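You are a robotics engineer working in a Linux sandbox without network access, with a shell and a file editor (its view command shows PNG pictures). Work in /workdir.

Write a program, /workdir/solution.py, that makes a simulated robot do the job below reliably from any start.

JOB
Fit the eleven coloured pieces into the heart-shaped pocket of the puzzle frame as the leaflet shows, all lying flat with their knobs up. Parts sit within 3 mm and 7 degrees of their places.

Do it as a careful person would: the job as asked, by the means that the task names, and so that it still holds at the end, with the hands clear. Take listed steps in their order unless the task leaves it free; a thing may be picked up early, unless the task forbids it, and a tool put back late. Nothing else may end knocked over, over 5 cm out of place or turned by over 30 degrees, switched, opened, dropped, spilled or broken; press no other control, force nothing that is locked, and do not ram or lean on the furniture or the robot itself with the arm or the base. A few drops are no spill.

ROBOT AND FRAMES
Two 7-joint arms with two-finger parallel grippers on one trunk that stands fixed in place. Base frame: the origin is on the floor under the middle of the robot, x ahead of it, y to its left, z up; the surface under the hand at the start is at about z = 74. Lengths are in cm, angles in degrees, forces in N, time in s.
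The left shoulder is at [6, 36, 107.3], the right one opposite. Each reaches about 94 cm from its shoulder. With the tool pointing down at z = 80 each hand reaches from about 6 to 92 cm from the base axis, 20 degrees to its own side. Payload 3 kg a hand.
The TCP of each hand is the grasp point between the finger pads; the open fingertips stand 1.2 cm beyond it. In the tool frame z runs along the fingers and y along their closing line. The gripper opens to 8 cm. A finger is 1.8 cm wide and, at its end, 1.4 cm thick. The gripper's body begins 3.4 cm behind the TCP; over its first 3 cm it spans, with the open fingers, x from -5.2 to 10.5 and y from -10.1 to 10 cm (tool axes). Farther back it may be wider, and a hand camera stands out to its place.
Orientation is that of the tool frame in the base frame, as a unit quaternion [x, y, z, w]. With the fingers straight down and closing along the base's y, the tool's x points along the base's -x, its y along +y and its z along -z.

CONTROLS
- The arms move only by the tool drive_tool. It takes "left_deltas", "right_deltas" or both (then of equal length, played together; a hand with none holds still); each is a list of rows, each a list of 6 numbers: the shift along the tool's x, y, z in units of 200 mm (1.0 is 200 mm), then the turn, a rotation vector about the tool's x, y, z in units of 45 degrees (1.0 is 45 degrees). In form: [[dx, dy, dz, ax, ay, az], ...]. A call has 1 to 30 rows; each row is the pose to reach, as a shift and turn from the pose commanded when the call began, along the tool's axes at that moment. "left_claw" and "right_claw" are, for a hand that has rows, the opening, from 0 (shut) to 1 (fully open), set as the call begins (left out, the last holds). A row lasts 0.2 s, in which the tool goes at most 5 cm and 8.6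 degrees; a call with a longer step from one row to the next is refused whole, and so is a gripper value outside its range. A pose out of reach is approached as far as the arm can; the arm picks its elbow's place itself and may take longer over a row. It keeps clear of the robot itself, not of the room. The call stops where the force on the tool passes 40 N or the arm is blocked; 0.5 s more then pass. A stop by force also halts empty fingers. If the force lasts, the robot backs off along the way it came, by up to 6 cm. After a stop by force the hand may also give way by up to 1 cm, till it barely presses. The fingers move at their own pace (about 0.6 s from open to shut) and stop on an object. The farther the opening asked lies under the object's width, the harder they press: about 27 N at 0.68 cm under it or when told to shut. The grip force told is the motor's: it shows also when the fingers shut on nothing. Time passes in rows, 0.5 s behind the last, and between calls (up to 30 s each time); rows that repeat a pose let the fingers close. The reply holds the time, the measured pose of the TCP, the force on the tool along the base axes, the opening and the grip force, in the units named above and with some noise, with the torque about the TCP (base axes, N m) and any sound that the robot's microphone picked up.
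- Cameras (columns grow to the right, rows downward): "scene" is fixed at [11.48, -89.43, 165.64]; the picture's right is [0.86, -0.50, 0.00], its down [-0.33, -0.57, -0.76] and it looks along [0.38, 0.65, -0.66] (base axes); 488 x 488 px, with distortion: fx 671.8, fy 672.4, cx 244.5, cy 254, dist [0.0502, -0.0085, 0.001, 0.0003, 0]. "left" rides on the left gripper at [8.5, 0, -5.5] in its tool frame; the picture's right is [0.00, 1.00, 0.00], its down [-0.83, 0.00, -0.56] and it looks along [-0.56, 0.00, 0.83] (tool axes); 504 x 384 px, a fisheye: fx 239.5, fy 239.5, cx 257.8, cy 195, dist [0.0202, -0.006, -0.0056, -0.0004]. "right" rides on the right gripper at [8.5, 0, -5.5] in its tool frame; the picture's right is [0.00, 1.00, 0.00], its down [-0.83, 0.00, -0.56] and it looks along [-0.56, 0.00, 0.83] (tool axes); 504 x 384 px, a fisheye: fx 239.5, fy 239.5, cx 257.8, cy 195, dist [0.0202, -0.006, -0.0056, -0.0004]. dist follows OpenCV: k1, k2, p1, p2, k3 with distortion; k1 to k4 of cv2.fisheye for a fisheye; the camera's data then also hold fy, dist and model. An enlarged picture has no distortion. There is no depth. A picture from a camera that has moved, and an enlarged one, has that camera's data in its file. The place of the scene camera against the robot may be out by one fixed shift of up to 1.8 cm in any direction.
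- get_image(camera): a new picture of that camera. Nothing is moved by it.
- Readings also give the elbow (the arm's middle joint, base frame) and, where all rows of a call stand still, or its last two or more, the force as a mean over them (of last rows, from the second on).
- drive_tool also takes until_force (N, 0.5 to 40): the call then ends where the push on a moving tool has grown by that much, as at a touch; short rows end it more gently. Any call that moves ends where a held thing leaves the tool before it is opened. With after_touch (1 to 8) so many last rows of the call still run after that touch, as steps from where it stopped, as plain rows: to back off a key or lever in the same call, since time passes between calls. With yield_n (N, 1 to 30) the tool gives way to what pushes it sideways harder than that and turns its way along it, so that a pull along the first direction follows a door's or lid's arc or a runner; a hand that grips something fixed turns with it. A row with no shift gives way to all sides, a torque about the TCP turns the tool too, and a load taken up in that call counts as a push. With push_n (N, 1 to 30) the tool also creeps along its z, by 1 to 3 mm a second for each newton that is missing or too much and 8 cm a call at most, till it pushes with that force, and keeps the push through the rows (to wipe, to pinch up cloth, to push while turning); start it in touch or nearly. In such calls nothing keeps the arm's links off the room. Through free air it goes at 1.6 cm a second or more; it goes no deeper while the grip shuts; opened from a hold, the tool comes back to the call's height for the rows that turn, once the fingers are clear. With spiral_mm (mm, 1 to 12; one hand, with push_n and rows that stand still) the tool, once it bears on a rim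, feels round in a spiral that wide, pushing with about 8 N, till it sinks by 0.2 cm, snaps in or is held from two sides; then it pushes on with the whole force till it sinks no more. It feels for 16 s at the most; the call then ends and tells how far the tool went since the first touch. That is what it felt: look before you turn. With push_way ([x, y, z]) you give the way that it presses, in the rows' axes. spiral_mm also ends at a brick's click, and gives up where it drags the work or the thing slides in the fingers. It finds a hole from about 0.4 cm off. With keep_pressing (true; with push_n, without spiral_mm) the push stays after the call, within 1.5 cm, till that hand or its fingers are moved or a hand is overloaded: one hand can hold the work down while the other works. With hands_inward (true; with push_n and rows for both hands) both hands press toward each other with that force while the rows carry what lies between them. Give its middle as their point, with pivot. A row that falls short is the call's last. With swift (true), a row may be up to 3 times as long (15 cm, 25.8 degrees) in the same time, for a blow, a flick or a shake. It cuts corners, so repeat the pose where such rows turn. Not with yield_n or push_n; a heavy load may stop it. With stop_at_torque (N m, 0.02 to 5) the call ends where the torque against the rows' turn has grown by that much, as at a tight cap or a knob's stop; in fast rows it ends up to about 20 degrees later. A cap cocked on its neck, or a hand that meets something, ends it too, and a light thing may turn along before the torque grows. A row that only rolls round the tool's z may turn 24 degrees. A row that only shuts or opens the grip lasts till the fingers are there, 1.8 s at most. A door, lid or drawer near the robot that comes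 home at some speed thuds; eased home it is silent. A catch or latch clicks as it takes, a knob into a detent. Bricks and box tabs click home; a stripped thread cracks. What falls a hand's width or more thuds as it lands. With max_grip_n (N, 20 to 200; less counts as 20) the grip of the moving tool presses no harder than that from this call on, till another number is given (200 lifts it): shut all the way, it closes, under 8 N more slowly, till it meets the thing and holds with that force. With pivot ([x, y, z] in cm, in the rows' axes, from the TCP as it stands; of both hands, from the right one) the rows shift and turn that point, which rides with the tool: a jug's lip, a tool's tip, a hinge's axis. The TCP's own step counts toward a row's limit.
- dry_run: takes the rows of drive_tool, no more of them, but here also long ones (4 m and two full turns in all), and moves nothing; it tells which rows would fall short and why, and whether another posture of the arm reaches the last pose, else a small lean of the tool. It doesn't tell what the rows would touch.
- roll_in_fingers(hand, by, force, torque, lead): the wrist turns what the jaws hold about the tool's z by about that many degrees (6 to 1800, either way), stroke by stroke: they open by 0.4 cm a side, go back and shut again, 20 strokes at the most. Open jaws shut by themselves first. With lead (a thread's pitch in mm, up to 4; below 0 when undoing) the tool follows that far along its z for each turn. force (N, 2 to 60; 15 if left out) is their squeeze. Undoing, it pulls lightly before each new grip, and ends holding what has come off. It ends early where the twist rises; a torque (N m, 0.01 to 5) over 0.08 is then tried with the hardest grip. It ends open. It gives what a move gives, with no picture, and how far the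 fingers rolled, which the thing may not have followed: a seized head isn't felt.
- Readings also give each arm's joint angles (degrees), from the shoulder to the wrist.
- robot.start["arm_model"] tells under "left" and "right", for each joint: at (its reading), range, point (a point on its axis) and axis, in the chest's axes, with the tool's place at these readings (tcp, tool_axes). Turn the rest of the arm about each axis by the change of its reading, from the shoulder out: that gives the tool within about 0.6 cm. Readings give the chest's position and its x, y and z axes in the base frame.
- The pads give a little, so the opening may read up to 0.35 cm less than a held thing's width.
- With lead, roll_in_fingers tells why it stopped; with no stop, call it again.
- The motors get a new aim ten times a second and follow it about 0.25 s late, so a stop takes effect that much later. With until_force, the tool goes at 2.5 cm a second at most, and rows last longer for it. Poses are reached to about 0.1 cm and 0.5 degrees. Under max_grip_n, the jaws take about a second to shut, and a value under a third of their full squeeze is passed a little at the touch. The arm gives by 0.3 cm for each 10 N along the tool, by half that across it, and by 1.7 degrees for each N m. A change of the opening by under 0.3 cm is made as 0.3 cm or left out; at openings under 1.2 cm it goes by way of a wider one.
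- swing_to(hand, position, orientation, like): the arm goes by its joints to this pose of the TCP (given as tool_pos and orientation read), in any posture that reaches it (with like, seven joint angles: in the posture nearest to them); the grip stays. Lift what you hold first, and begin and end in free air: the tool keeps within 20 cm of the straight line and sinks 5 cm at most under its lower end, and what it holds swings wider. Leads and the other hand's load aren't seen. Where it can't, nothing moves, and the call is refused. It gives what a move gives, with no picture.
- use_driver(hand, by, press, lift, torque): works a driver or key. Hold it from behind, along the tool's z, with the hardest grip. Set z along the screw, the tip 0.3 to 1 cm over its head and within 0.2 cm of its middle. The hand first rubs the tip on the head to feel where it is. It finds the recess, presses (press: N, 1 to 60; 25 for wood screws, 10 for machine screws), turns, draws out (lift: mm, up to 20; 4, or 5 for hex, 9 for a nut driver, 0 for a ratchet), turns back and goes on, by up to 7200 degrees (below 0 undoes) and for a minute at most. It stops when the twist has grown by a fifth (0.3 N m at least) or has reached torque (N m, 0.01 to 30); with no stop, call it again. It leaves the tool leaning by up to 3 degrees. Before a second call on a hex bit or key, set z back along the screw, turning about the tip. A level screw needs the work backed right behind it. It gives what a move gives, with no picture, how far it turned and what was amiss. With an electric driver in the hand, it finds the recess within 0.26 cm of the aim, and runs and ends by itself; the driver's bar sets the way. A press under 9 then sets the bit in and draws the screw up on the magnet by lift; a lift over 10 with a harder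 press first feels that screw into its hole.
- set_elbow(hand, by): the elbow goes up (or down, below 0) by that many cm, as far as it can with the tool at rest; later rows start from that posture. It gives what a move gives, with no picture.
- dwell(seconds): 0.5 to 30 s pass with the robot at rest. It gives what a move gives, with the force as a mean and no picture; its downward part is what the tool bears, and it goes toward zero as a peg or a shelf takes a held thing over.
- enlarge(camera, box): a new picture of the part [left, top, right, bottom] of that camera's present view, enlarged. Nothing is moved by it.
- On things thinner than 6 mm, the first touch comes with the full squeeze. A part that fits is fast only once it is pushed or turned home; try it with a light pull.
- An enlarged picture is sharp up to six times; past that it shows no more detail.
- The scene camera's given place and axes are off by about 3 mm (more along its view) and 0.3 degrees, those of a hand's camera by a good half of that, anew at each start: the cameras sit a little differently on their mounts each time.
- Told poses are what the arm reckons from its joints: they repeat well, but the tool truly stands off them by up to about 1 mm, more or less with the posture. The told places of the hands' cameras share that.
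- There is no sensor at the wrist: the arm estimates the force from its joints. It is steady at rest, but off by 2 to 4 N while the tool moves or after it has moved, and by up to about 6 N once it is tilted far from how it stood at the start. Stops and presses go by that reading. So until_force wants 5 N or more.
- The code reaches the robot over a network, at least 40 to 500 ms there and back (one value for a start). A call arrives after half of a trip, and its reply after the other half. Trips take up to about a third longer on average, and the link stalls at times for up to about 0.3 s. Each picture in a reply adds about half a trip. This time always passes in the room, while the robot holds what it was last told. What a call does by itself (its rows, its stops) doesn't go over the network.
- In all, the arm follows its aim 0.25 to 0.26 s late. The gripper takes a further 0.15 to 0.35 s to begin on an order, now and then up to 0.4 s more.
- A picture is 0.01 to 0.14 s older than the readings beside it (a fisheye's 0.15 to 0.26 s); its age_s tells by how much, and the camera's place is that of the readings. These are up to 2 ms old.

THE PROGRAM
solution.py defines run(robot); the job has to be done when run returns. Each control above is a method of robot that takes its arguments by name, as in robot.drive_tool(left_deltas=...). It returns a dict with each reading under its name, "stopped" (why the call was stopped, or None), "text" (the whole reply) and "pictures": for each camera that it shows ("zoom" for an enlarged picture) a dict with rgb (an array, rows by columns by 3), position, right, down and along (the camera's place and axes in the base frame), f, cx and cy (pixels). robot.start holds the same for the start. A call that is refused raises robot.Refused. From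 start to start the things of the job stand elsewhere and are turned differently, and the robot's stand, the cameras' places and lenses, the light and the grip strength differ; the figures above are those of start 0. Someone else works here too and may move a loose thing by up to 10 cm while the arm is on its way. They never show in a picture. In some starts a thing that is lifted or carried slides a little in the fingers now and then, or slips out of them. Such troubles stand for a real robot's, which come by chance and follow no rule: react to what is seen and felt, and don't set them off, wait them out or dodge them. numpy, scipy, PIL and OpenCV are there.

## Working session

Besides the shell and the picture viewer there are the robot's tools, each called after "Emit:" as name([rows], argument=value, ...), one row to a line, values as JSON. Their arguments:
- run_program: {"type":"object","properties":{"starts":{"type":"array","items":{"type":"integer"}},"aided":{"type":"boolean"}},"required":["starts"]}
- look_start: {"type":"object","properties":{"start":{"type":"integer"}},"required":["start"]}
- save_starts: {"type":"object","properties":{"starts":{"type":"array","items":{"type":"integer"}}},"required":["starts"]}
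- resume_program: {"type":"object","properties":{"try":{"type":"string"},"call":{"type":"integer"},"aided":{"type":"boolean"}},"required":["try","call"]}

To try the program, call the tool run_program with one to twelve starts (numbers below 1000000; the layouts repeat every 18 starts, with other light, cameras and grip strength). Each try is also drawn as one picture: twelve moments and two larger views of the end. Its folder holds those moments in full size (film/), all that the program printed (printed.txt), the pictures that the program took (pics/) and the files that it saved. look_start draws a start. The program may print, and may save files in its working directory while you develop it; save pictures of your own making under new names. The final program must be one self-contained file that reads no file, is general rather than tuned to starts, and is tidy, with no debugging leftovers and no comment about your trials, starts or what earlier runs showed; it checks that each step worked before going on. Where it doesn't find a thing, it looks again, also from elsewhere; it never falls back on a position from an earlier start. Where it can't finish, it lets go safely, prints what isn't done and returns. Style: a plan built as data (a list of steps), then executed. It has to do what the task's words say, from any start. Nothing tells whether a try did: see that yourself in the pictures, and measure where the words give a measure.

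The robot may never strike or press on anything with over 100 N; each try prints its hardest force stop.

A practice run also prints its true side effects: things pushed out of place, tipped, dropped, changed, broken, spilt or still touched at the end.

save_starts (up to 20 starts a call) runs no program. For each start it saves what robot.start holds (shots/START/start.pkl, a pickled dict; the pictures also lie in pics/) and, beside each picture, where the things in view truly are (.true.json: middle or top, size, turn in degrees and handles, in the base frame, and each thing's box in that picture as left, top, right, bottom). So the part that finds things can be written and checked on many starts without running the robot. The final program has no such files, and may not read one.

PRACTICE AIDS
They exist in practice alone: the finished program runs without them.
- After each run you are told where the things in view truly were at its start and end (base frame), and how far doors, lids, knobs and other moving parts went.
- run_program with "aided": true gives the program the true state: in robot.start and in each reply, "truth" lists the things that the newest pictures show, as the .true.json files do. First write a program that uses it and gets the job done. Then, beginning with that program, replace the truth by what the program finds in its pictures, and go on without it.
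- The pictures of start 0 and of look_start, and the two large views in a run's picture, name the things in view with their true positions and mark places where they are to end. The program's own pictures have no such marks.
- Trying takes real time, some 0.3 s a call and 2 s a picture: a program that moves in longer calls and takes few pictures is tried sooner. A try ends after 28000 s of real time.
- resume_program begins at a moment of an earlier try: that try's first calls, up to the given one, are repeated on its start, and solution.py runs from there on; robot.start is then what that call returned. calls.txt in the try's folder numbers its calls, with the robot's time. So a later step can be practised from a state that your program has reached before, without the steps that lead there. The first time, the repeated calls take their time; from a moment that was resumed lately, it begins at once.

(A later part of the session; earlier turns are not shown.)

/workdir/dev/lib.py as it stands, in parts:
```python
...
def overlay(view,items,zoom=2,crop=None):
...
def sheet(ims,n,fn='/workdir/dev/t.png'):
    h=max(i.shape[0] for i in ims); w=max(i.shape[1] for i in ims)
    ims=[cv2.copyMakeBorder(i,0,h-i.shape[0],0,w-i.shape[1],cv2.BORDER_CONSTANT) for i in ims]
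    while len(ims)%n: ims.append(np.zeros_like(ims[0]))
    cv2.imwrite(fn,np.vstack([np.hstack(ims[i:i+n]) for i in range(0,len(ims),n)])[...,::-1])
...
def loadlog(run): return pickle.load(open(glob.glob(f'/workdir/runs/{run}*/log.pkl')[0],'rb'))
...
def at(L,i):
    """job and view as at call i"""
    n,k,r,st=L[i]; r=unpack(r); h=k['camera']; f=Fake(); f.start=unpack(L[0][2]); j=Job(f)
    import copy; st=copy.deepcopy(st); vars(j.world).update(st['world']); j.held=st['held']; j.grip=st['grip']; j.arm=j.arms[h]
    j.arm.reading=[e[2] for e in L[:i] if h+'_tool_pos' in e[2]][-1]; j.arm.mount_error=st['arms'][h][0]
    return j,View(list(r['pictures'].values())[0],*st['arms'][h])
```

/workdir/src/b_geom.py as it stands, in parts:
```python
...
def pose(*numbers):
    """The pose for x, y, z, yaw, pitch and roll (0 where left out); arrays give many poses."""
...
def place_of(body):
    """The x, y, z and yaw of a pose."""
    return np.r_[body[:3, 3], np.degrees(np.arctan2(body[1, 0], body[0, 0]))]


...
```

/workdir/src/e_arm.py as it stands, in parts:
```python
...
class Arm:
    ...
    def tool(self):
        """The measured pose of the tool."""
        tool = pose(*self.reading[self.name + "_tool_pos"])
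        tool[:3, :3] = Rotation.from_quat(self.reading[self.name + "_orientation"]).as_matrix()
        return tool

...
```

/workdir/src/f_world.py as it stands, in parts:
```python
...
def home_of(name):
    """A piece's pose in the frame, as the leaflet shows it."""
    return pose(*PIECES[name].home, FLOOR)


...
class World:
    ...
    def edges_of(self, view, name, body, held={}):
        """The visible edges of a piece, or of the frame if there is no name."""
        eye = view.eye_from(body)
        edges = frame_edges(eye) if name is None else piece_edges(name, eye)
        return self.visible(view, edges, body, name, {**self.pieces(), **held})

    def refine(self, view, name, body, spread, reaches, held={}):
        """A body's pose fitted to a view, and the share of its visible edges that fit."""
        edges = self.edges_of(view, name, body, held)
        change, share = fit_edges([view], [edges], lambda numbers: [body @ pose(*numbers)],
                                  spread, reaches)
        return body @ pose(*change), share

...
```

View /workdir/runs/012_start1/film.png

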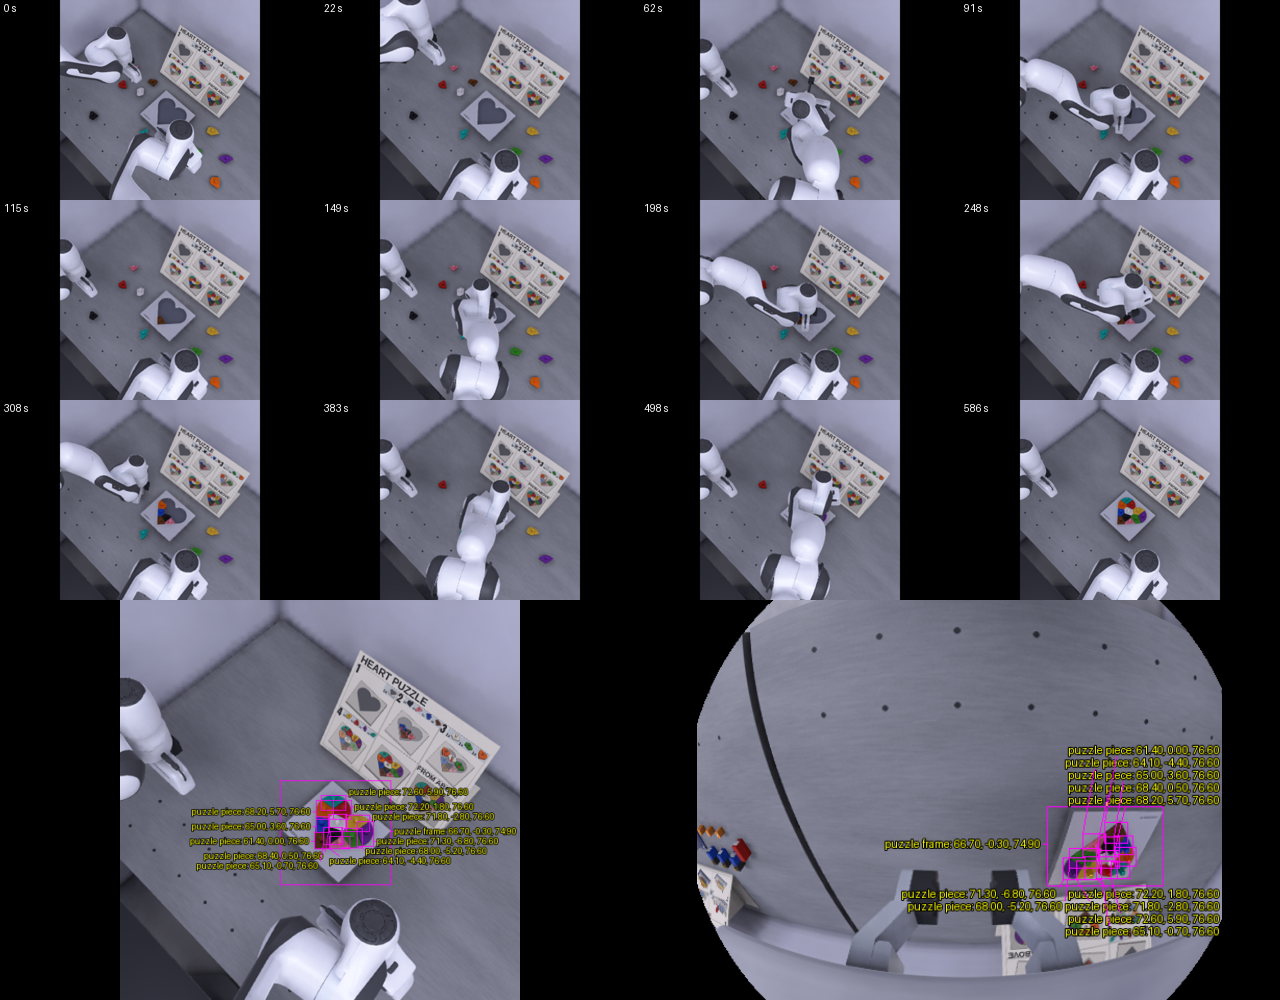

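```bash
cd /workdir/runs/012_start6 && grep -v steer trace.txt | awk '$1>380' | grep -v 'inspect_grip.*change \[[ -]*0\.0' | cut -c1-250 | head -90
```

```text
 383.6 #210 inspect_grip orange change [ 0.    0.    0.   -0.09] lean 0.0 share 0.91 
 399.2 #219 lower_in orange (0, 0, 0) True
 403.2 #222 inspect_pocket [ 75.66 -10.1   74.03 -89.79] bro(0.2 -0.7 -0.0|0) blu(-0.2 -0.7 0.1|95) bla(0.0 -0.5 0.2|99) pin(0.6 -0.8 0.1|99) ora(0.5 -0.8 0.2|93)
 403.2 #223 choose_grasp white right 0.0 [63.04  9.4  76.65 68.2  -0.  ] [ 77.42  -9.24  77.78 175.21  -0.  ]
 410.0 #225 identify white [ 63.09   9.55  74.06 163.41] 0.99
 420.9 #230 pick white white 1.24 0.99 [0.05 0.02 0.04] [35.3, 49.8, 4.2, 79.9, -4.2, 50.5, -27.4]
 425.7 #233 inspect_grip white change [-0.    0.    0.   -0.01] lean 0.0 share 0.91 
 425.7 #234 inspect_pocket [ 75.67 -10.07  74.05 -89.85] bro(0.2 -0.7 -0.0|0) blu(-0.3 -0.7 0.1|82) bla(-0.1 -0.5 0.3|96) pin(0.4 -0.8 0.1|79) ora(0.4 -1.0 0.3|100)
 425.7 #234 ways_in white [1.4 1.4 0. ] [-0.  -0.6  0. ] room 1.67
 429.6 #236 inspect_grip white change [-0.   -0.   -0.    0.12] lean 0.0 share 0.93 
 440.9 #243 inspect_grip white change [-0.    0.    0.    0.11] lean 0.0 share 0.95 
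 445.2 #245 lower_in white (0, 0, 0) True
 448.9 #248 inspect_pocket [ 75.69 -10.12  74.07 -89.84] bro(0.3 -0.8 -0.0|94) blu(-0.1 -1.0 0.2|96) bla(-0.3 -0.6 0.3|65) pin(0.2 -0.7 0.2|79) ora(-0.1 -1.0 0.1|99) whi(-0.5 0.3 0.1|99)
 448.9 #249 choose_grasp green right 0.0 [ 64.47 -28.12  76.65 160.41  -0.  ] [ 77.05 -14.87  77.82 150.16  -0.  ]
 453.6 #251 identify green [ 64.32 -28.07  74.07 -80.04] 0.94
 464.4 #256 pick green green 1.24 0.91 [-0.12 -0.01  0.06] [-12.5, 30.5, 20.0, 118.2, -17.9, 34.1, -140.2]
 467.4 #260 inspect_pocket [ 75.65 -10.07  74.06 -89.79] bro(0.3 -0.8 -0.0|0) blu(-0.1 -0.8 0.1|96) bla(-0.3 -0.6 0.3|0) pin(0.2 -0.7 0.2|0) ora(-0.1 -0.8 0.0|78) whi(-0.5 0.6 0.1|99)
 467.4 #260 ways_in green [0.4 2.4 1.5] [-0.4 -1.   0.5] room 1.28
 471.8 #262 inspect_grip green change [-0.  0.  0. -0.] lean 0.0 share 0.94 
 487.6 #271 lower_in green (0, 0, 0) True
 491.1 #274 inspect_pocket [ 75.63 -10.06  74.05 -89.75] bro(0.2 -0.5 0.0|99) blu(-0.2 -0.7 0.0|99) bla(-0.4 -0.6 0.2|80) pin(0.1 -0.4 0.2|100) ora(-0.2 -0.5 -0.2|96) whi(-0.5 0.6 0.1|99) gre(0.2 -0.1 0.1|99)
 491.1 #275 choose_grasp purple right 0.0 [ 76.19 -29.98  76.65 102.43  -0.  ] [ 80.45 -16.46  77.8  170.25  -0.  ]
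 495.6 #277 identify purple [  76.04  -29.95   74.06 -157.51] 0.96
 506.5 #282 pick purple purple 1.24 0.97 [-0.05  0.01  0.07] [-1.5, 45.3, 7.8, 88.7, -7.4, 46.7, -93.5]
 510.3 #285 inspect_grip purple change [0.   0.   0.   0.03] lean 0.0 share 0.91 
 510.3 #286 inspect_pocket [ 75.68 -10.09  74.08 -89.79] bro(0.2 -0.5 0.0|0) blu(-0.1 -0.9 0.1|97) bla(-0.6 -0.6 0.2|95) pin(0.1 -0.4 0.2|0) ora(-0.0 -0.8 -0.2|100) whi(-0.4 0.3 0.1|98) gre(0.4 -0.1 0.1|83)
 510.3 #286 ways_in purple [ 0.2 -0.4  0. ] [ 0.4 -0.4 -0.5] room 0.20
 514.3 #288 inspect_grip purple change [ 0.    0.02  0.01 -0.13] lean 0.0 share 0.91 
 531.1 #298 inspect_grip purple change [-0.   -0.    0.    0.02] lean 0.0 share 0.85 
 535.5 #300 lower_in purple (0, 0, 0) True
 539.4 #303 inspect_pocket [ 75.66 -10.09  74.07 -89.75] bro(0.2 -0.5 0.0|0) blu(-0.2 -1.1 0.1|99) bla(-0.9 -0.7 0.2|100) pin(0.1 -0.5 0.1|100) ora(-0.1 -0.9 -0.1|99) whi(-0.6 0.2 0.0|98) gre(0.2 -0.4 0.1|99) pur(0.2 -0.2 -0.8|95)
 547.3 #306 choose_grasp teal left 0.0 [76.88 18.4  76.65 37.64 -0.  ] [  81.2    -4.02   77.82 -129.75   -0.  ]
 551.3 #308 identify teal [76.9  18.39 74.05 77.52] 0.94
 562.3 #313 pick teal teal 1.22 0.88 [-0.03  0.02 -0.07] [13.6, 49.7, 0.4, 80.0, -0.2, 50.3, 51.3]
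 562.3 #314 choose_spot [47.5   0.   74.01 77.73]
 571.7 #316 inspect_grip teal change [ 0.   -0.   -0.01 -0.11] lean 0.1 share 0.91 
 587.1 dry right hand would fall short: row 11, 12, 13 (row 11: joint 7 at its end (1 is at the shoulder); short by 1.4 cm and 51.0 degrees; another posture of the arm reaches the last pose)
 587.1 dry right hand would fall short: row 11, 12, 13 (row 11: joint 7 at its end (1 is at the shoulder); short by 1.3 cm and 46.0 degrees; another posture of the arm reaches the last pose)
 587.1 dry right hand would fall short: row 11, 12, 13 (row 11: joint 7 at its end (1 is at the shoulder); short by 1.5 cm and 57.0 degrees; another posture of the arm reaches the last pose)
 587.1 dry right hand would fall short: row 11, 12, 13 (row 11: joint 7 at its end (1 is at the shoulder); short by 1.1 cm and 42.0 degrees; another posture of the arm reaches the last pose)
 587.1 #327 choose_grasp teal right 0.0 [ 47.63  -0.01  76.92 -17.45  15.  ] [ 81.05  -4.    78.01 175.25  15.  ]
 592.8 #329 identify teal [47.49  0.13 74.13 75.59] 0.96
 603.8 #334 pick teal teal 1.2 0.95 [0.07 0.02 0.33] [22.8, 27.5, 15.6, 120.5, 8.3, 41.7, 49.9]
 603.8 dry right hand would fall short: row 6, 7, 8 (row 6: the arm is stretched; short by 6.7 cm and 242.0 degrees; another posture of the arm reaches the last pose)
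 603.8 #336 choose_spot [47.5   0.   74.01 75.45]
 612.5 #338 inspect_grip teal change [-0.   -0.   -0.    0.07] lean 0.0 share 1.0 
 622.1 dry right hand would fall short: row 11, 12, 13 (row 11: the arm is stretched; short by 6.3 cm and 228.0 degrees; another posture of the arm reaches the last pose)
 622.1 dry right hand would fall short: row 11, 12, 13 (row 11: the arm is stretched; short by 6.2 cm and 225.0 degrees; another posture of the arm reaches the last pose)
 622.1 dry right hand would fall short: row 11, 12, 13 (row 11: the arm is stretched; short by 6.4 cm and 232.0 degrees; another posture of the arm reaches the last pose)
 622.1 dry right hand would fall short: row 11, 12, 13 (row 11: the arm is stretched; short by 6.0 cm and 216.0 degrees; another posture of the arm reaches the last pose)
 622.1 dry right hand would fall short: row 11 (row 11: the arm is stretched; short by 6.5 cm and 235.0 degrees; another posture of the arm reaches the last pose)
 622.1 dry right hand would fall short: row 11, 12, 13 (row 11: the arm is stretched; short by 6.0 cm and 216.0 degrees; another posture of the arm reaches the last pose)
 622.1 dry right hand would fall short: row 11 (row 11: the arm is stretched; short by 6.6 cm and 241.0 degrees; another posture of the arm reaches the last pose)
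 622.1 dry right hand would fall short: row 11, 12, 13 (row 11: the arm is stretched; short by 6.1 cm and 220.0 degrees; another posture of the arm reaches the last pose)
 622.1 dry right hand would fall short: row 11, 12, 13 (row 11: the arm is stretched; short by 6.0 cm and 215.0 degrees; another posture of the arm reaches the last pose)
 622.1 dry right hand would fall short: row 11 (row 11: the arm is stretched; short by 6.3 cm and 229.0 degrees; another posture of the arm reaches the last pose)
 622.1 dry right hand would fall short: row 11, 12, 13 (row 11: the arm is stretched; short by 6.1 cm and 218.0 degrees; another posture of the arm reaches the last pose)
 622.1 dry right hand would fall short: row 11, 12, 13 (row 11: the arm is stretched; short by 6.0 cm and 210.0 degrees; another posture of the arm reaches the last pose)
 633.2 dry left hand would fall short: row 10, 11, 12 (row 10: the arm is stretched; short by 8.0 cm and 211.0 degrees; another posture of the arm reaches the last pose)
 633.2 dry left hand would fall short: row 10, 11, 12 (row 10: the arm is stretched; short by 8.7 cm and 235.0 degrees; another posture of the arm reaches the last pose)
 633.2 dry left hand would fall short: row 10, 11, 12 (row 10: the arm is stretched; short by 7.8 cm and 210.0 degrees; another posture of the arm reaches the last pose)
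 633.2 dry left hand would fall short: row 10, 11, 12 (row 10: the arm is stretched; short by 9.0 cm and 241.0 degrees; another posture of the arm reaches the last pose)
 633.2 dry left hand would fall short: row 10, 11, 12 (row 10: the arm is stretched; short by 8.4 cm and 229.0 degrees; another posture of the arm reaches the last pose)
 633.2 dry left hand would fall short: row 10, 11, 12 (row 10: the arm is stretched; short by 9.1 cm and 246.0 degrees; another posture of the arm reaches the last pose)
 633.2 dry left hand would fall short: row 10, 11, 12 (row 10: the arm is stretched; short by 8.1 cm and 218.0 degrees; another posture of the arm reaches the last pose)
 633.2 #364 choose_grasp teal left 0.0 [ 47.83  -0.02  76.97 -14.48  29.  ] [  80.91   -4.02   78.11 -179.75   29.  ]
 640.4 #366 identify teal [47.52 -0.06 74.04 75.61] 0.93
 651.1 #371 pick teal teal 1.22 0.97 [0.09 0.02 0.33] [25.2, 36.4, 13.6, 103.3, 3.4, 67.9, 21.6]
 657.4 #375 inspect_pocket [ 75.63 -10.23  74.06 -89.83] bro(0.2 -0.5 0.0|0) blu(0.2 -0.7 -0.1|100) bla(-0.7 -0.6 0.0|92) pin(0.1 -0.5 0.1|0) ora(0.0 -0.7 0.0|97) whi(-0.6 0.4 0.1|97) gre(0.2 -0.2 -0.1|94) pur(0.1 -0.1 -0.8|100)
 657.4 #375 ways_in teal [ 1.  -0.2 -1. ] [ 0.  -1.   0.5] room 0.74
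 661.2 #377 inspect_grip teal change [ 0.    0.01  0.   -0.12] lean 0.0 share 0.92 
 682.2 #389 lower_in teal (0, 0, 0) True
 686.0 #392 inspect_pocket [ 75.65 -10.23  74.03 -89.92] bro(0.2 -0.5 0.0|0) blu(0.3 -0.5 -0.0|97) bla(-0.7 -0.6 0.0|0) pin(0.1 -0.5 0.1|0) ora(0.5 -0.9 0.3|93) whi(-0.5 0.5 0.4|98) gre(0.2 -0.1 -0.2|79) pur(0.1 -0.1 -0.8|0) tea(0.2 -1.0 0.3|83)
 693.5 #395 choose_grasp yellow right 0.0 [ 75.69 -40.94  76.65  32.21  -0.  ] [ 81.03 -12.66  77.78  45.08  -0.  ]
 697.5 #397 identify yellow [  75.51  -40.89   74.05 -102.84] 1.0
 708.3 #402 pick yellow yellow 1.24 1.0 [-0.01  0.    0.05] [-2.9, 43.7, -1.3, 91.1, 1.4, 45.1, -37.2]
 711.8 #405 inspect_grip yellow change [0.   0.   0.   0.07] lean 0.0 share 0.99 
 711.8 #406 inspect_pocket [ 75.62 -10.09  74.06 -89.74] bro(0.1 -0.3 -0.1|100) blu(-0.1 -0.3 -0.0|96) bla(-0.5 -0.0 0.2|97) pin(0.0 -0.6 -0.1|88) ora(0.4 -0.8 0.1|100) whi(-0.3 0.9 0.3|93) gre(0.2 0.1 0.1|98) pur(0.3 0.4 -0.7|100) tea(0.1 -0.6 0.2|9
 711.8 #406 ways_in yellow [ 0.4  0.2 -0.5] [ 0.4 -0.4  0. ] room 0.38
 715.8 #408 inspect_grip yellow change [ 0.   -0.    0.    0.04] lean 0.0 share 1.0 
 736.9 #420 lower_in yellow (0, 0, 0) True
 740.7 #423 inspect_pocket [ 75.65 -10.08  74.05 -89.75] bro(0.1 -0.3 -0.1|0) blu(-0.2 -0.2 0.1|98) bla(-0.4 -0.1 0.5|96) pin(0.0 -0.6 -0.2|83) ora(0.4 -0.8 0.0|97) whi(-0.3 0.9 0.1|97) gre(0.3 -0.1 0.2|82) pur(0.6 0.4 -0.5|98) tea(0.2 -0.6 -0.0|98) 
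 746.8 dry left hand would fall short: row 6, 7, 8 (row 6: the arm is stretched; short by 10.0 cm and 228.0 degrees; another posture of the arm reaches the last pose)
 746.8 dry left hand would fall short: row 6, 7, 8 (row 6: the arm is stretched; short by 9.9 cm and 227.0 degrees; another posture of the arm reaches the last pose)
 746.8 #428 choose_grasp red left 0.0 [  89.78   11.87   76.95 -175.45   35.  ] [  80.78   -7.46   78.09 -224.75   35.  ]
 754.5 #430 identify red [ 90.16  11.85  74.01 -40.17] 0.86
 765.3 #435 pick red red 1.22 0.81 [0.13 0.01 0.48] [10.0, 71.2, 12.2, 52.0, -44.3, 29.3, -130.9]
 765.3 #436 choose_spot [47.5   0.   74.01 80.11]
 776.0 #438 inspect_grip red change [-0.   -0.   -0.   -0.19] lean 0.1 share 0.88 
 791.4 dry right hand would fall short: row 11, 12, 13 (row 11: joint 7 at its end (1 is at the shoulder); short by 1.3 cm and 46.0 degrees; another posture of the arm reaches the last pose)
```

```bash
cd /workdir/runs/012_start6 && grep -v steer trace.txt | awk '$1>780' | grep -v ' dry ' | cut -c1-200 | head -50; cd /workdir/dev; cat > q.py <<'E'
exec(open('lib.py').read())
L=loadlog('012_start6')
for i in (335,):
    print(L[i][0], np.round(np.array(list(L[i][1].values())[0])*[20,20,20,45,45,45],1)); print(L[i][2]['text'])
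E
python3 q.py
```

```text
 791.4 #458 choose_grasp red left 0.0 [  47.48    0.03   76.66 -170.06   -0.  ] [81.03 -7.7  77.8  20.25 -0.  ]
 804.4 #460 identify red [47.46 -0.01 73.94 79.72] 0.87
 815.6 #465 pick red red 1.24 0.81 [ 0.01  0.04 -0.02] [28.3, 24.3, 11.9, 127.2, -10.2, 29.2, -122.3]
 815.6 #466 choose_spot [47.5   0.   74.01 80.16]
 824.0 #468 inspect_grip red change [ 0.   -0.01  0.   -0.03] lean 0.0 share 0.78 
 840.8 #487 choose_grasp red right 0.0 [47.51  0.05 76.67 99.93 -0.  ] [ 81.03  -7.7   77.8  -69.75  -0.  ]
 851.2 #489 identify red [47.51  0.16 74.08 80.03] 0.98
 862.1 #494 pick red red 1.24 0.99 [-0.02 -0.    0.11] [26.6, 24.7, 13.6, 126.7, -11.3, 29.9, -50.9]
 862.1 #495 choose_spot [47.5   0.   74.01 80.26]
 870.4 #497 inspect_grip red change [-0.01  0.    0.01  0.09] lean 0.0 share 0.99 
 880.2 #502 choose_grasp red right 0.0 [47.65  0.03 76.86 -4.86 15.  ] [ 80.87  -7.71  77.99 185.25  15.  ]
 886.0 #504 identify red [47.54 -0.01 74.08 80.3 ] 0.96
 897.1 #509 pick red red 1.2 0.83 [0.03 0.04 0.3 ] [37.7, 27.6, 0.8, 117.9, 13.7, 46.5, 32.5]
 897.1 #511 choose_spot [47.5   0.   74.01 79.17]
 906.0 #513 inspect_grip red change [ 0. -0. -0.  0.] lean 0.0 share 0.83 
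 915.6 #528 choose_grasp red right 0.0 [ 47.59  -0.03  76.83 -15.63   8.  ] [ 80.95  -7.69  77.91 175.25   8.  ]
 923.8 #530 identify red [47.49 -0.07 74.06 80.2 ] 1.0
 934.6 #535 pick red red 1.22 1.0 [0.09 0.01 0.17] [42.6, 25.2, -2.8, 123.3, 12.9, 36.8, 44.0]
 934.6 #537 choose_spot [47.5   0.   74.01 80.02]
 943.5 #539 inspect_grip red change [-0.   -0.   -0.    0.03] lean 0.0 share 1.0 
 964.5 #558 choose_grasp red left 0.0 [  47.48   -0.04   76.71 -104.9    -0.  ] [81.03 -7.7  77.8  85.25 -0.  ]
 969.4 #560 identify red [47.46 -0.13 74.   80.1 ] 0.77
 980.1 #565 pick red red 1.22 0.91 [0.02 0.02 0.  ] [27.8, 24.5, 12.6, 126.8, -10.5, 29.8, -56.2]
 980.1 #566 choose_spot [47.5   0.   74.01 79.13]
 988.7 #568 inspect_grip red change [-0.01  0.   -0.    0.23] lean 0.0 share 0.92 
 998.3 #572 MISHAP the red piece doesn't go in
1005.5 #577 survey [ 75.66 -10.06  74.01 -89.76] [ 90.75 -14.75  74.01   2.  ] [-58.14  48.06] red(48 -0 79)
1025.6 #594 choose_grasp red left 0.0 [ 47.53  -0.    76.68 -60.86  -0.  ] [  81.04   -7.67   77.76 -229.76   -0.  ]
1029.2 #596 identify red [47.49 -0.01 73.98 79.81] 0.97
1040.0 #601 pick red red 1.24 0.83 [ 0.02  0.03 -0.09] [27.9, 24.4, 12.4, 127.0, -10.7, 29.6, -11.7]
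1040.0 #602 choose_spot [47.5   0.   74.01 79.38]
1048.2 #604 inspect_grip red change [-0.   -0.   -0.01  0.02] lean 0.0 share 0.86 
1063.2 #623 choose_grasp red left 0.0 [  47.54   -0.04   76.66 -175.66   -0.  ] [81.04 -7.67 77.76 15.24 -0.  ]
1075.7 #625 identify red [47.47 -0.03 73.97 79.73] 0.96
1086.5 #630 pick red red 1.24 0.86 [-0.01  0.02  0.01] [28.2, 24.4, 12.1, 126.9, -10.1, 29.8, -127.5]
1086.5 #631 choose_spot [47.5   0.   74.01 80.35]
1094.4 #633 inspect_grip red change [ 0.   -0.01  0.    0.05] lean 0.0 share 0.9 
1111.5 #652 choose_grasp red right 0.0 [47.53 -0.05 76.68 75.15 -0.  ] [ 81.04  -7.67  77.76 -94.76  -0.  ]
1121.5 #654 identify red [47.55  0.1  74.07 80.12] 1.0
1132.2 #659 pick red red 1.22 0.99 [-0.02  0.01  0.11] [26.7, 24.6, 13.5, 126.8, -11.3, 29.6, -26.4]
1132.2 #660 choose_spot [47.5   0.   74.01 79.75]
1140.1 #662 inspect_grip red change [-0.01  0.    0.    0.24] lean 0.0 share 0.99 
1149.9 #667 choose_grasp red right 0.0 [47.72 -0.   76.83 -5.4  15.  ] [ 80.88  -7.69  77.95 185.24  15.  ]
1154.9 #669 identify red [47.56 -0.04 74.07 80.07] 0.95
1165.8 #674 pick red red 1.22 1.0 [0.11 0.   0.31] [32.7, 27.6, 5.8, 118.2, 10.4, 45.9, 34.9]
1165.8 #676 choose_spot [47.5   0.   74.01 79.86]
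1174.1 #678 inspect_grip red change [-0.    0.    0.    0.01] lean 0.0 share 0.99 
1183.8 #694 choose_grasp red right 0.0 [ 47.63  -0.1   76.82 -19.93  15.  ] [ 80.88  -7.65  77.95 170.24  15.  ]
1192.4 #696 identify red [47.51 -0.03 74.1  79.95] 0.99
1203.4 #701 pick red red 1.22 0.99 [0.11 0.02 0.36] [32.9, 26.5, 5.3, 120.5, 15.4, 42.2, 45.6]
dry_run [[   0.     0.     0.     0.     0.     0. ]
 [   0.     0.     0.     0.     0.     0. ]
 [  -7.9    1.8   -2.1   12.6    0.1  -47. ]
 [ -15.9    3.6   -4.3   25.3    0.1  -94. ]
 [ -23.8    5.5   -6.4   38.1    0.1 -141.1]
 [ -31.8    7.3   -8.5  -43.2    0.1  159.5]
 [ -31.8    7.3   -8.5  -43.2    0.1  159.5]
 [ -32.9    7.3   -4.2  -43.2    0.1  159.5]]
right hand would fall short: row 6, 7, 8 (row 6: the arm is stretched; short by 6.7 cm and 242.0 degrees; another posture of the arm reaches the last pose)
```

```bash
cd /workdir/runs/012_start7 && tail -42 trace.txt | cut -c1-220
```

```text
 252.3 #159 lower_in pink (0, 0, 0) True
 255.8 #162 inspect_pocket [ 71.43   4.25  73.97 -96.91] bro(0.1 -1.1 -0.2|95) blu(0.8 -0.9 0.1|99) bla(0.4 -1.3 0.2|90) pin(-0.2 -1.2 -0.3|99)
 261.4 dry right hand would fall short: row 12, 13, 14 (row 12: joint 7 at its end (1 is at the shoulder); short by 1.3 cm and 49.0 degrees; another posture of the arm reaches the last pose)
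 261.4 dry right hand would fall short: row 12, 13, 14 (row 12: joint 7 at its end (1 is at the shoulder); short by 1.5 cm and 54.0 degrees; another posture of the arm reaches the last pose)
 261.4 dry right hand would fall short: row 12, 13, 14 (row 12: joint 7 at its end (1 is at the shoulder); short by 1.2 cm and 45.0 degrees; another posture of the arm reaches the last pose)
 261.4 dry right hand would fall short: row 12, 13, 14 (row 12: joint 7 at its end (1 is at the shoulder); short by 1.0 cm and 40.0 degrees; another posture of the arm reaches the last pose)
 261.4 dry right hand would fall short: row 12, 13, 14 (row 12: joint 7 at its end (1 is at the shoulder); short by 1.6 cm and 59.0 degrees; another posture of the arm reaches the last pose)
 261.4 dry right hand would fall short: row 12, 13, 14 (row 12: joint 7 at its end (1 is at the shoulder); short by 1.2 cm and 44.0 degrees; another posture of the arm reaches the last pose)
 261.4 dry right hand would fall short: row 12, 13, 14 (row 12: joint 7 at its end (1 is at the shoulder); short by 1.3 cm and 49.0 degrees; another posture of the arm reaches the last pose)
 261.4 dry right hand would fall short: row 12, 13, 14 (row 12: joint 7 at its end (1 is at the shoulder); short by 1.0 cm and 39.0 degrees; another posture of the arm reaches the last pose)
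 261.4 dry right hand would fall short: row 12, 13, 14 (row 12: joint 7 at its end (1 is at the shoulder); short by 1.5 cm and 55.0 degrees; another posture of the arm reaches the last pose)
 261.4 dry right hand would fall short: row 12, 13, 14 (row 12: joint 7 at its end (1 is at the shoulder); short by 1.7 cm and 59.0 degrees; another posture of the arm reaches the last pose)
 261.4 dry right hand would fall short: row 12, 13, 14 (row 12: joint 7 at its end (1 is at the shoulder); short by 0.9 cm and 34.0 degrees; another posture of the arm reaches the last pose)
 261.4 dry right hand would fall short: row 12, 13, 14 (row 12: joint 7 at its end (1 is at the shoulder); short by 1.4 cm and 50.0 degrees; another posture of the arm reaches the last pose)
 261.4 #177 choose_grasp orange right 0.0 [ 53.82 -27.57  76.65  35.64  -0.  ] [ 73.89   9.86  77.72 -76.91  -0.  ]
 267.6 #179 identify orange [ 53.84 -27.66  74.    15.63] 0.94
 277.0 #184 pick orange orange 1.23 0.89 [0.08 0.06 0.12] [9.6, 16.5, 0.3, 139.9, 0.1, 23.7, -25.6]
 277.0 #185 choose_spot [47.5   0.   74.   15.55]
 286.3 #187 inspect_grip orange change [ 0.01 -0.01  0.    0.27] lean 0.0 share 0.97 
 299.6 #194 choose_grasp orange left 0.0 [47.49 -0.01 76.65  0.35 -0.  ] [  73.89    9.86   77.72 -111.91   -0.  ]
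 302.8 #196 identify orange [47.43 -0.11 73.98 15.15] 0.81
 312.1 #201 pick orange orange 1.23 0.71 [-0.04 -0.05 -0.08] [26.2, 24.6, 14.0, 127.0, -11.4, 29.5, 48.8]
 318.3 #205 inspect_grip orange change [ 0.07 -0.03 -0.04 -1.25] lean 1.6 share 0.73 SLIP
 318.3 #206 inspect_pocket [ 71.41   4.23  73.98 -96.93] bro(0.1 -1.1 -0.2|73) blu(0.8 -0.8 0.1|97) bla(0.4 -1.3 0.2|0) pin(-0.2 -1.2 -0.3|45)
 318.3 #206 ways_in orange [ 1.   0.8 -0.5] [ 0.4 -1.2  0. ] room 1.63
 321.9 #207 steer h 1.90 [ 0.11 -0.09 -0.13 -0.34] [0.4, -0.3, -0.6]
 321.9 #208 inspect_grip orange change [ 0.01 -0.01  0.01 -0.37] lean 1.3 share 0.71 
 324.4 #209 steer h 1.60 [ 0.02 -0.06 -0.1   0.02] [1.3, 0.6, -1.1]
 325.9 #210 steer h 1.35 [0.02 0.04 0.3  0.02] [0.7, -0.1, -1.1]
 327.5 #211 steer h 1.05 [-0.48  0.04 -0.3   0.02] [-0.5, -0.5, -0.5]
 329.1 #212 steer h 0.80 [-0.28  0.04 -0.5   0.02] [0.0, -0.2, -0.3]
 330.7 #213 steer h 0.55 [ 0.02 -0.06  0.1   0.02] [0.2, 0.6, 0.0]
 332.2 #214 steer h 0.35 [0.02 0.04 0.1  0.02] [0.0, 0.7, 0.2]
 332.2 #215 inspect_grip orange change [ 0.02  0.    0.   -0.18] lean 0.0 share 0.78 
 334.2 #216 steer h 0.15 [ 0.51 -0.93  0.21 -0.16] [0.2, -1.1, 0.0]
 335.8 #217 steer h 0.05 [-0.05 -0.71  0.61 -0.16] [0.1, -1.7, 0.5]
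 335.8 #217 lower_in orange (0, 0, 0) True
 339.4 #220 inspect_pocket [ 71.41   4.22  73.97 -96.94] bro(0.1 -1.1 -0.2|0) blu(0.8 -0.9 0.3|87) bla(0.4 -1.4 0.1|83) pin(-0.2 -1.4 -0.5|100) ora(1.1 -1.2 -0.2|27)
 339.4 #220 MISHAP the orange piece doesn't lie flat in its place
 346.6 #226 identify white None 0.2
 371.1 #239 MISHAP not found: orange
 400.6 #256 MISHAP not found: orange
```

```bash
cd /workdir/dev; cat > q.py <<'E'
exec(open('lib.py').read())
L=loadlog('012_start7')
for i in (165,):
    print(L[i][0], np.round(np.array(list(L[i][1].values())[0])*[20,20,20,45,45,45],1)); print(L[i][2]['text'])
ims=[]
for i in (196,200,205,220,179,187):
    if L[i][0]!='enlarge': print(i,L[i][0]); continue
    j,v=at(L,i); w=j.world
    if i==196: b=pose(47.43,-0.11,73.98,15.15)
    elif i==179: b=pose(53.84,-27.66,74,15.63)
    elif i==220: b=w.frame@w.seated['orange']
    elif j.grip is not None and i!=200: b=v.tool@j.grip
    else: b=pose(47.43,-0.11,73.98,15.15)
    b,s=w.refine(v,'orange',b,(0.1,0.1,0.02,2),(8,4,2,2)); print(i,s,place_of(b))
    ims.append(overlay(v,[(w.edges_of(v,'orange',b),b)],1))
sheet(ims,3)
E
python3 q.py; tail -12 ../runs/012_start6/trace.txt | cut -c1-200
```

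```text
dry_run [[   0.     0.     0.     0.     0.     0. ]
 [   0.     0.     0.     0.     0.     0. ]
 [ -11.9    1.3   19.4   -6.5   14.1   49.1]
 [ -11.9    1.3   19.4   -6.5   14.1   49.1]
 [ -11.9    1.3   25.2   -6.5   14.1   49.1]
 [ -11.9    1.3   19.4   -6.5   14.1   49.1]
 [ -11.9    1.3   19.4   -6.5   14.1   49.1]
 [ -15.9    8.8   19.4    0.    15.    -0.1]
 [ -19.8   16.3   19.4    6.5   14.   -49.3]
 [ -23.8   23.8   19.4   13.    11.1  -98.5]
 [ -27.8   31.3   19.4   19.4    5.5 -147.5]
 [ -31.7   38.8   19.4  -21.1    3.4  160.6]
 [ -31.7   38.8   19.4  -21.1    3.4  160.6]
 [ -31.7   38.8   24.1  -21.1    3.4  160.6]]
right hand would fall short: row 12, 13, 14 (row 12: joint 7 at its end (1 is at the shoulder); short by 1.3 cm and 49.0 degrees; another posture of the arm reaches the last pose)
196 0.8071428571428573 [47.435 -0.114 73.979 15.17 ]
200 0.685745140388769 [47.464 -0.129 73.99  15.462]
205 0.6960081883316274 [ 73.968   9.855  79.976 -97.955]
220 0.753875968992248 [ 73.912   9.856  75.076 -97.644]
179 0.9356617647058821 [ 53.836 -27.664  74.     15.631]
187 0.978125 [47.487  0.022 79.941 15.872]
1380.5 dry right hand would fall short: row 11, 12, 13 (row 11: joint 7 at its end (1 is at the shoulder); short by 1.1 cm and 42.0 degrees; another posture of the arm reaches the last pose)
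1380.5 dry right hand would fall short: row 11, 12, 13 (row 11: joint 7 at its end (1 is at the shoulder); short by 1.3 cm and 46.0 degrees; another posture of the arm reaches the last pose)
1380.5 dry right hand would fall short: row 11, 12, 13 (row 11: joint 7 at its end (1 is at the shoulder); short by 1.4 cm and 51.0 degrees; another posture of the arm reaches the last pose)
1380.5 dry right hand would fall short: row 11, 12, 13 (row 11: joint 7 at its end (1 is at the shoulder); short by 1.2 cm and 41.0 degrees; another posture of the arm reaches the last pose)
1380.5 dry right hand would fall short: row 11, 12, 13 (row 11: joint 7 at its end (1 is at the shoulder); short by 1.6 cm and 57.0 degrees; another posture of the arm reaches the last pose)
1380.5 dry right hand would fall short: row 11, 12, 13 (row 11: joint 7 at its end (1 is at the shoulder); short by 0.5 cm and 16.0 degrees; another posture of the arm reaches the last pose)
1380.5 dry right hand would fall short: row 11, 12, 13 (row 11: joint 7 at its end (1 is at the shoulder); short by 1.2 cm and 42.0 degrees; another posture of the arm reaches the last pose)
1380.5 dry right hand would fall short: row 11, 12, 13 (row 11: joint 7 at its end (1 is at the shoulder); short by 1.0 cm and 36.0 degrees; another posture of the arm reaches the last pose)
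1380.5 #818 choose_grasp red right 0.0 [47.54  0.01 76.68 76.74 -0.  ] [ 81.03  -7.7   77.76 -89.76  -0.  ]
1390.4 #820 identify red [47.59  0.15 74.06 76.15] 0.99
1401.4 STOP stopped in row 7 (right hand): the held thing left the tool; the commanded pose is now the measured one
1401.4 #825 MISHAP the right hand stopped short (stopped in row 7 (right hand): the held thing left the tool; the commanded pose is now the measured one)
```

View /workdir/dev/t.png

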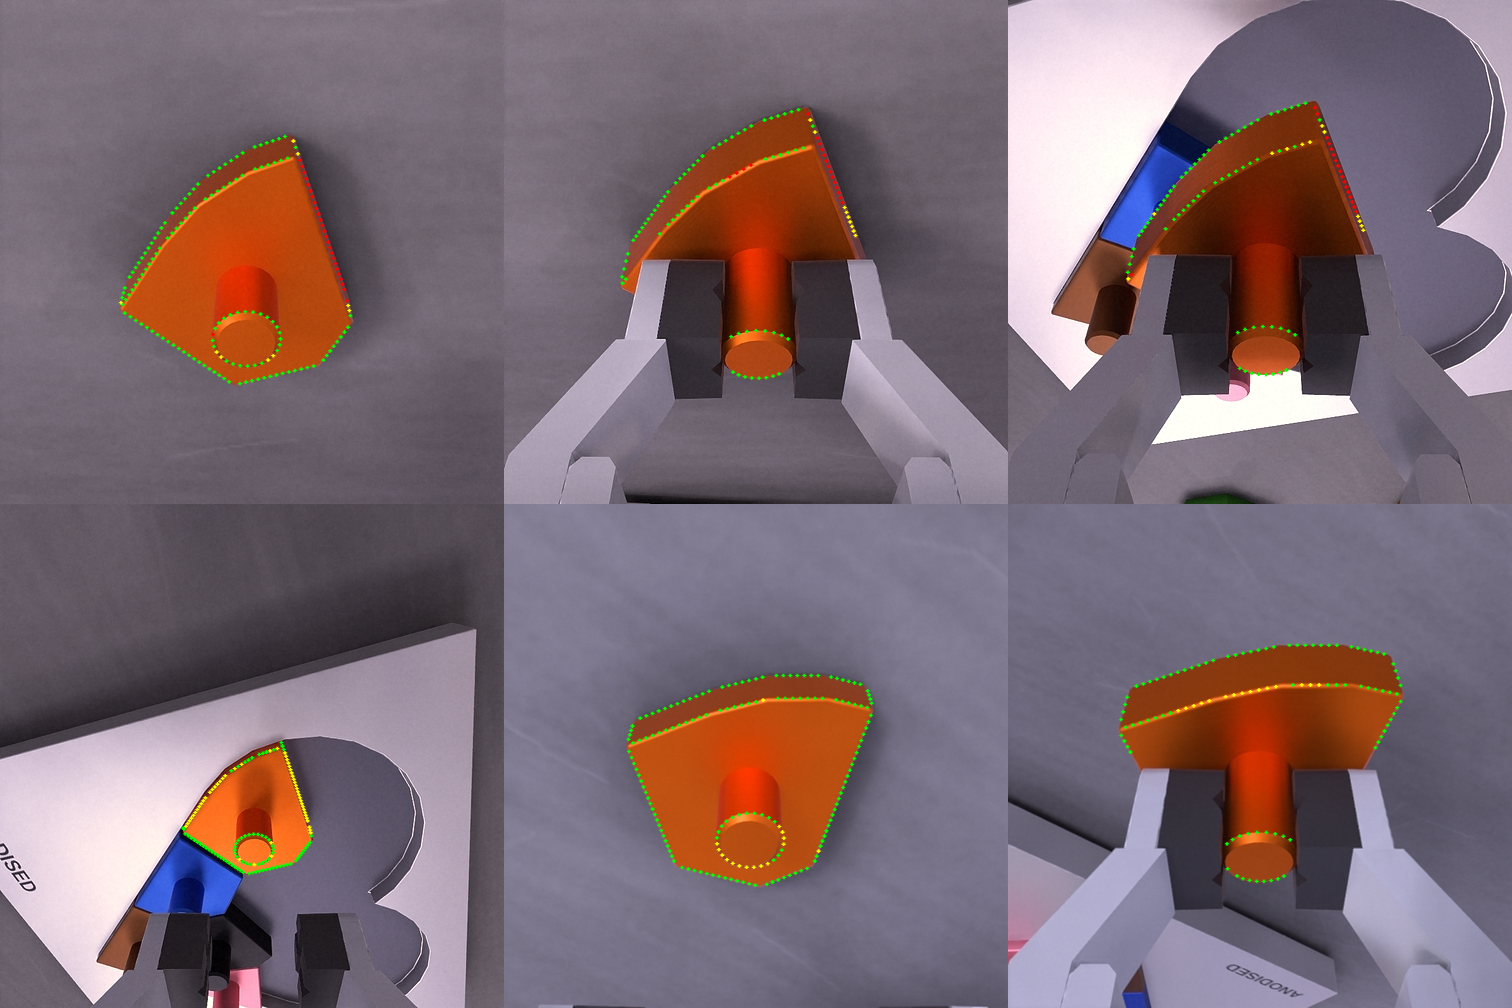

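```bash
cd /workdir/dev; cat > q.py <<'E'
exec(open('lib.py').read())
L=loadlog('012_start7')
ims=[]
for i,c in ((196,(230,120,390,340)),(200,(230,90,390,310)),(220,(165,220,325,390))):
    j,v=at(L,i); w=j.world
    b=w.frame@w.seated['orange'] if i==220 else pose(47.43,-0.11,73.98,15.15)
    b,s=w.refine(v,'orange',b,(0.1,0.1,0.02,2),(8,4,2,2)); print(i,s,place_of(b),place_of(inv(w.frame@home_of('orange'))@b))
    im=overlay(v,[(w.edges_of(v,'orange',b),b)],4)
    ims.append(im[4*c[1]:4*c[3],4*c[0]:4*c[2]])
sheet(ims,3)
E
python3 q.py
```

```text
196 0.8071428571428573 [47.435 -0.114 73.979 15.17 ] [ 13.083 -25.062  -1.09  112.078]
200 0.685745140388769 [47.464 -0.129 73.99  15.462] [ 13.095 -25.031  -1.079 112.369]
220 0.753875968992248 [ 73.912   9.856  75.076 -97.644] [-0.027  0.033 -0.009 -0.711]
```

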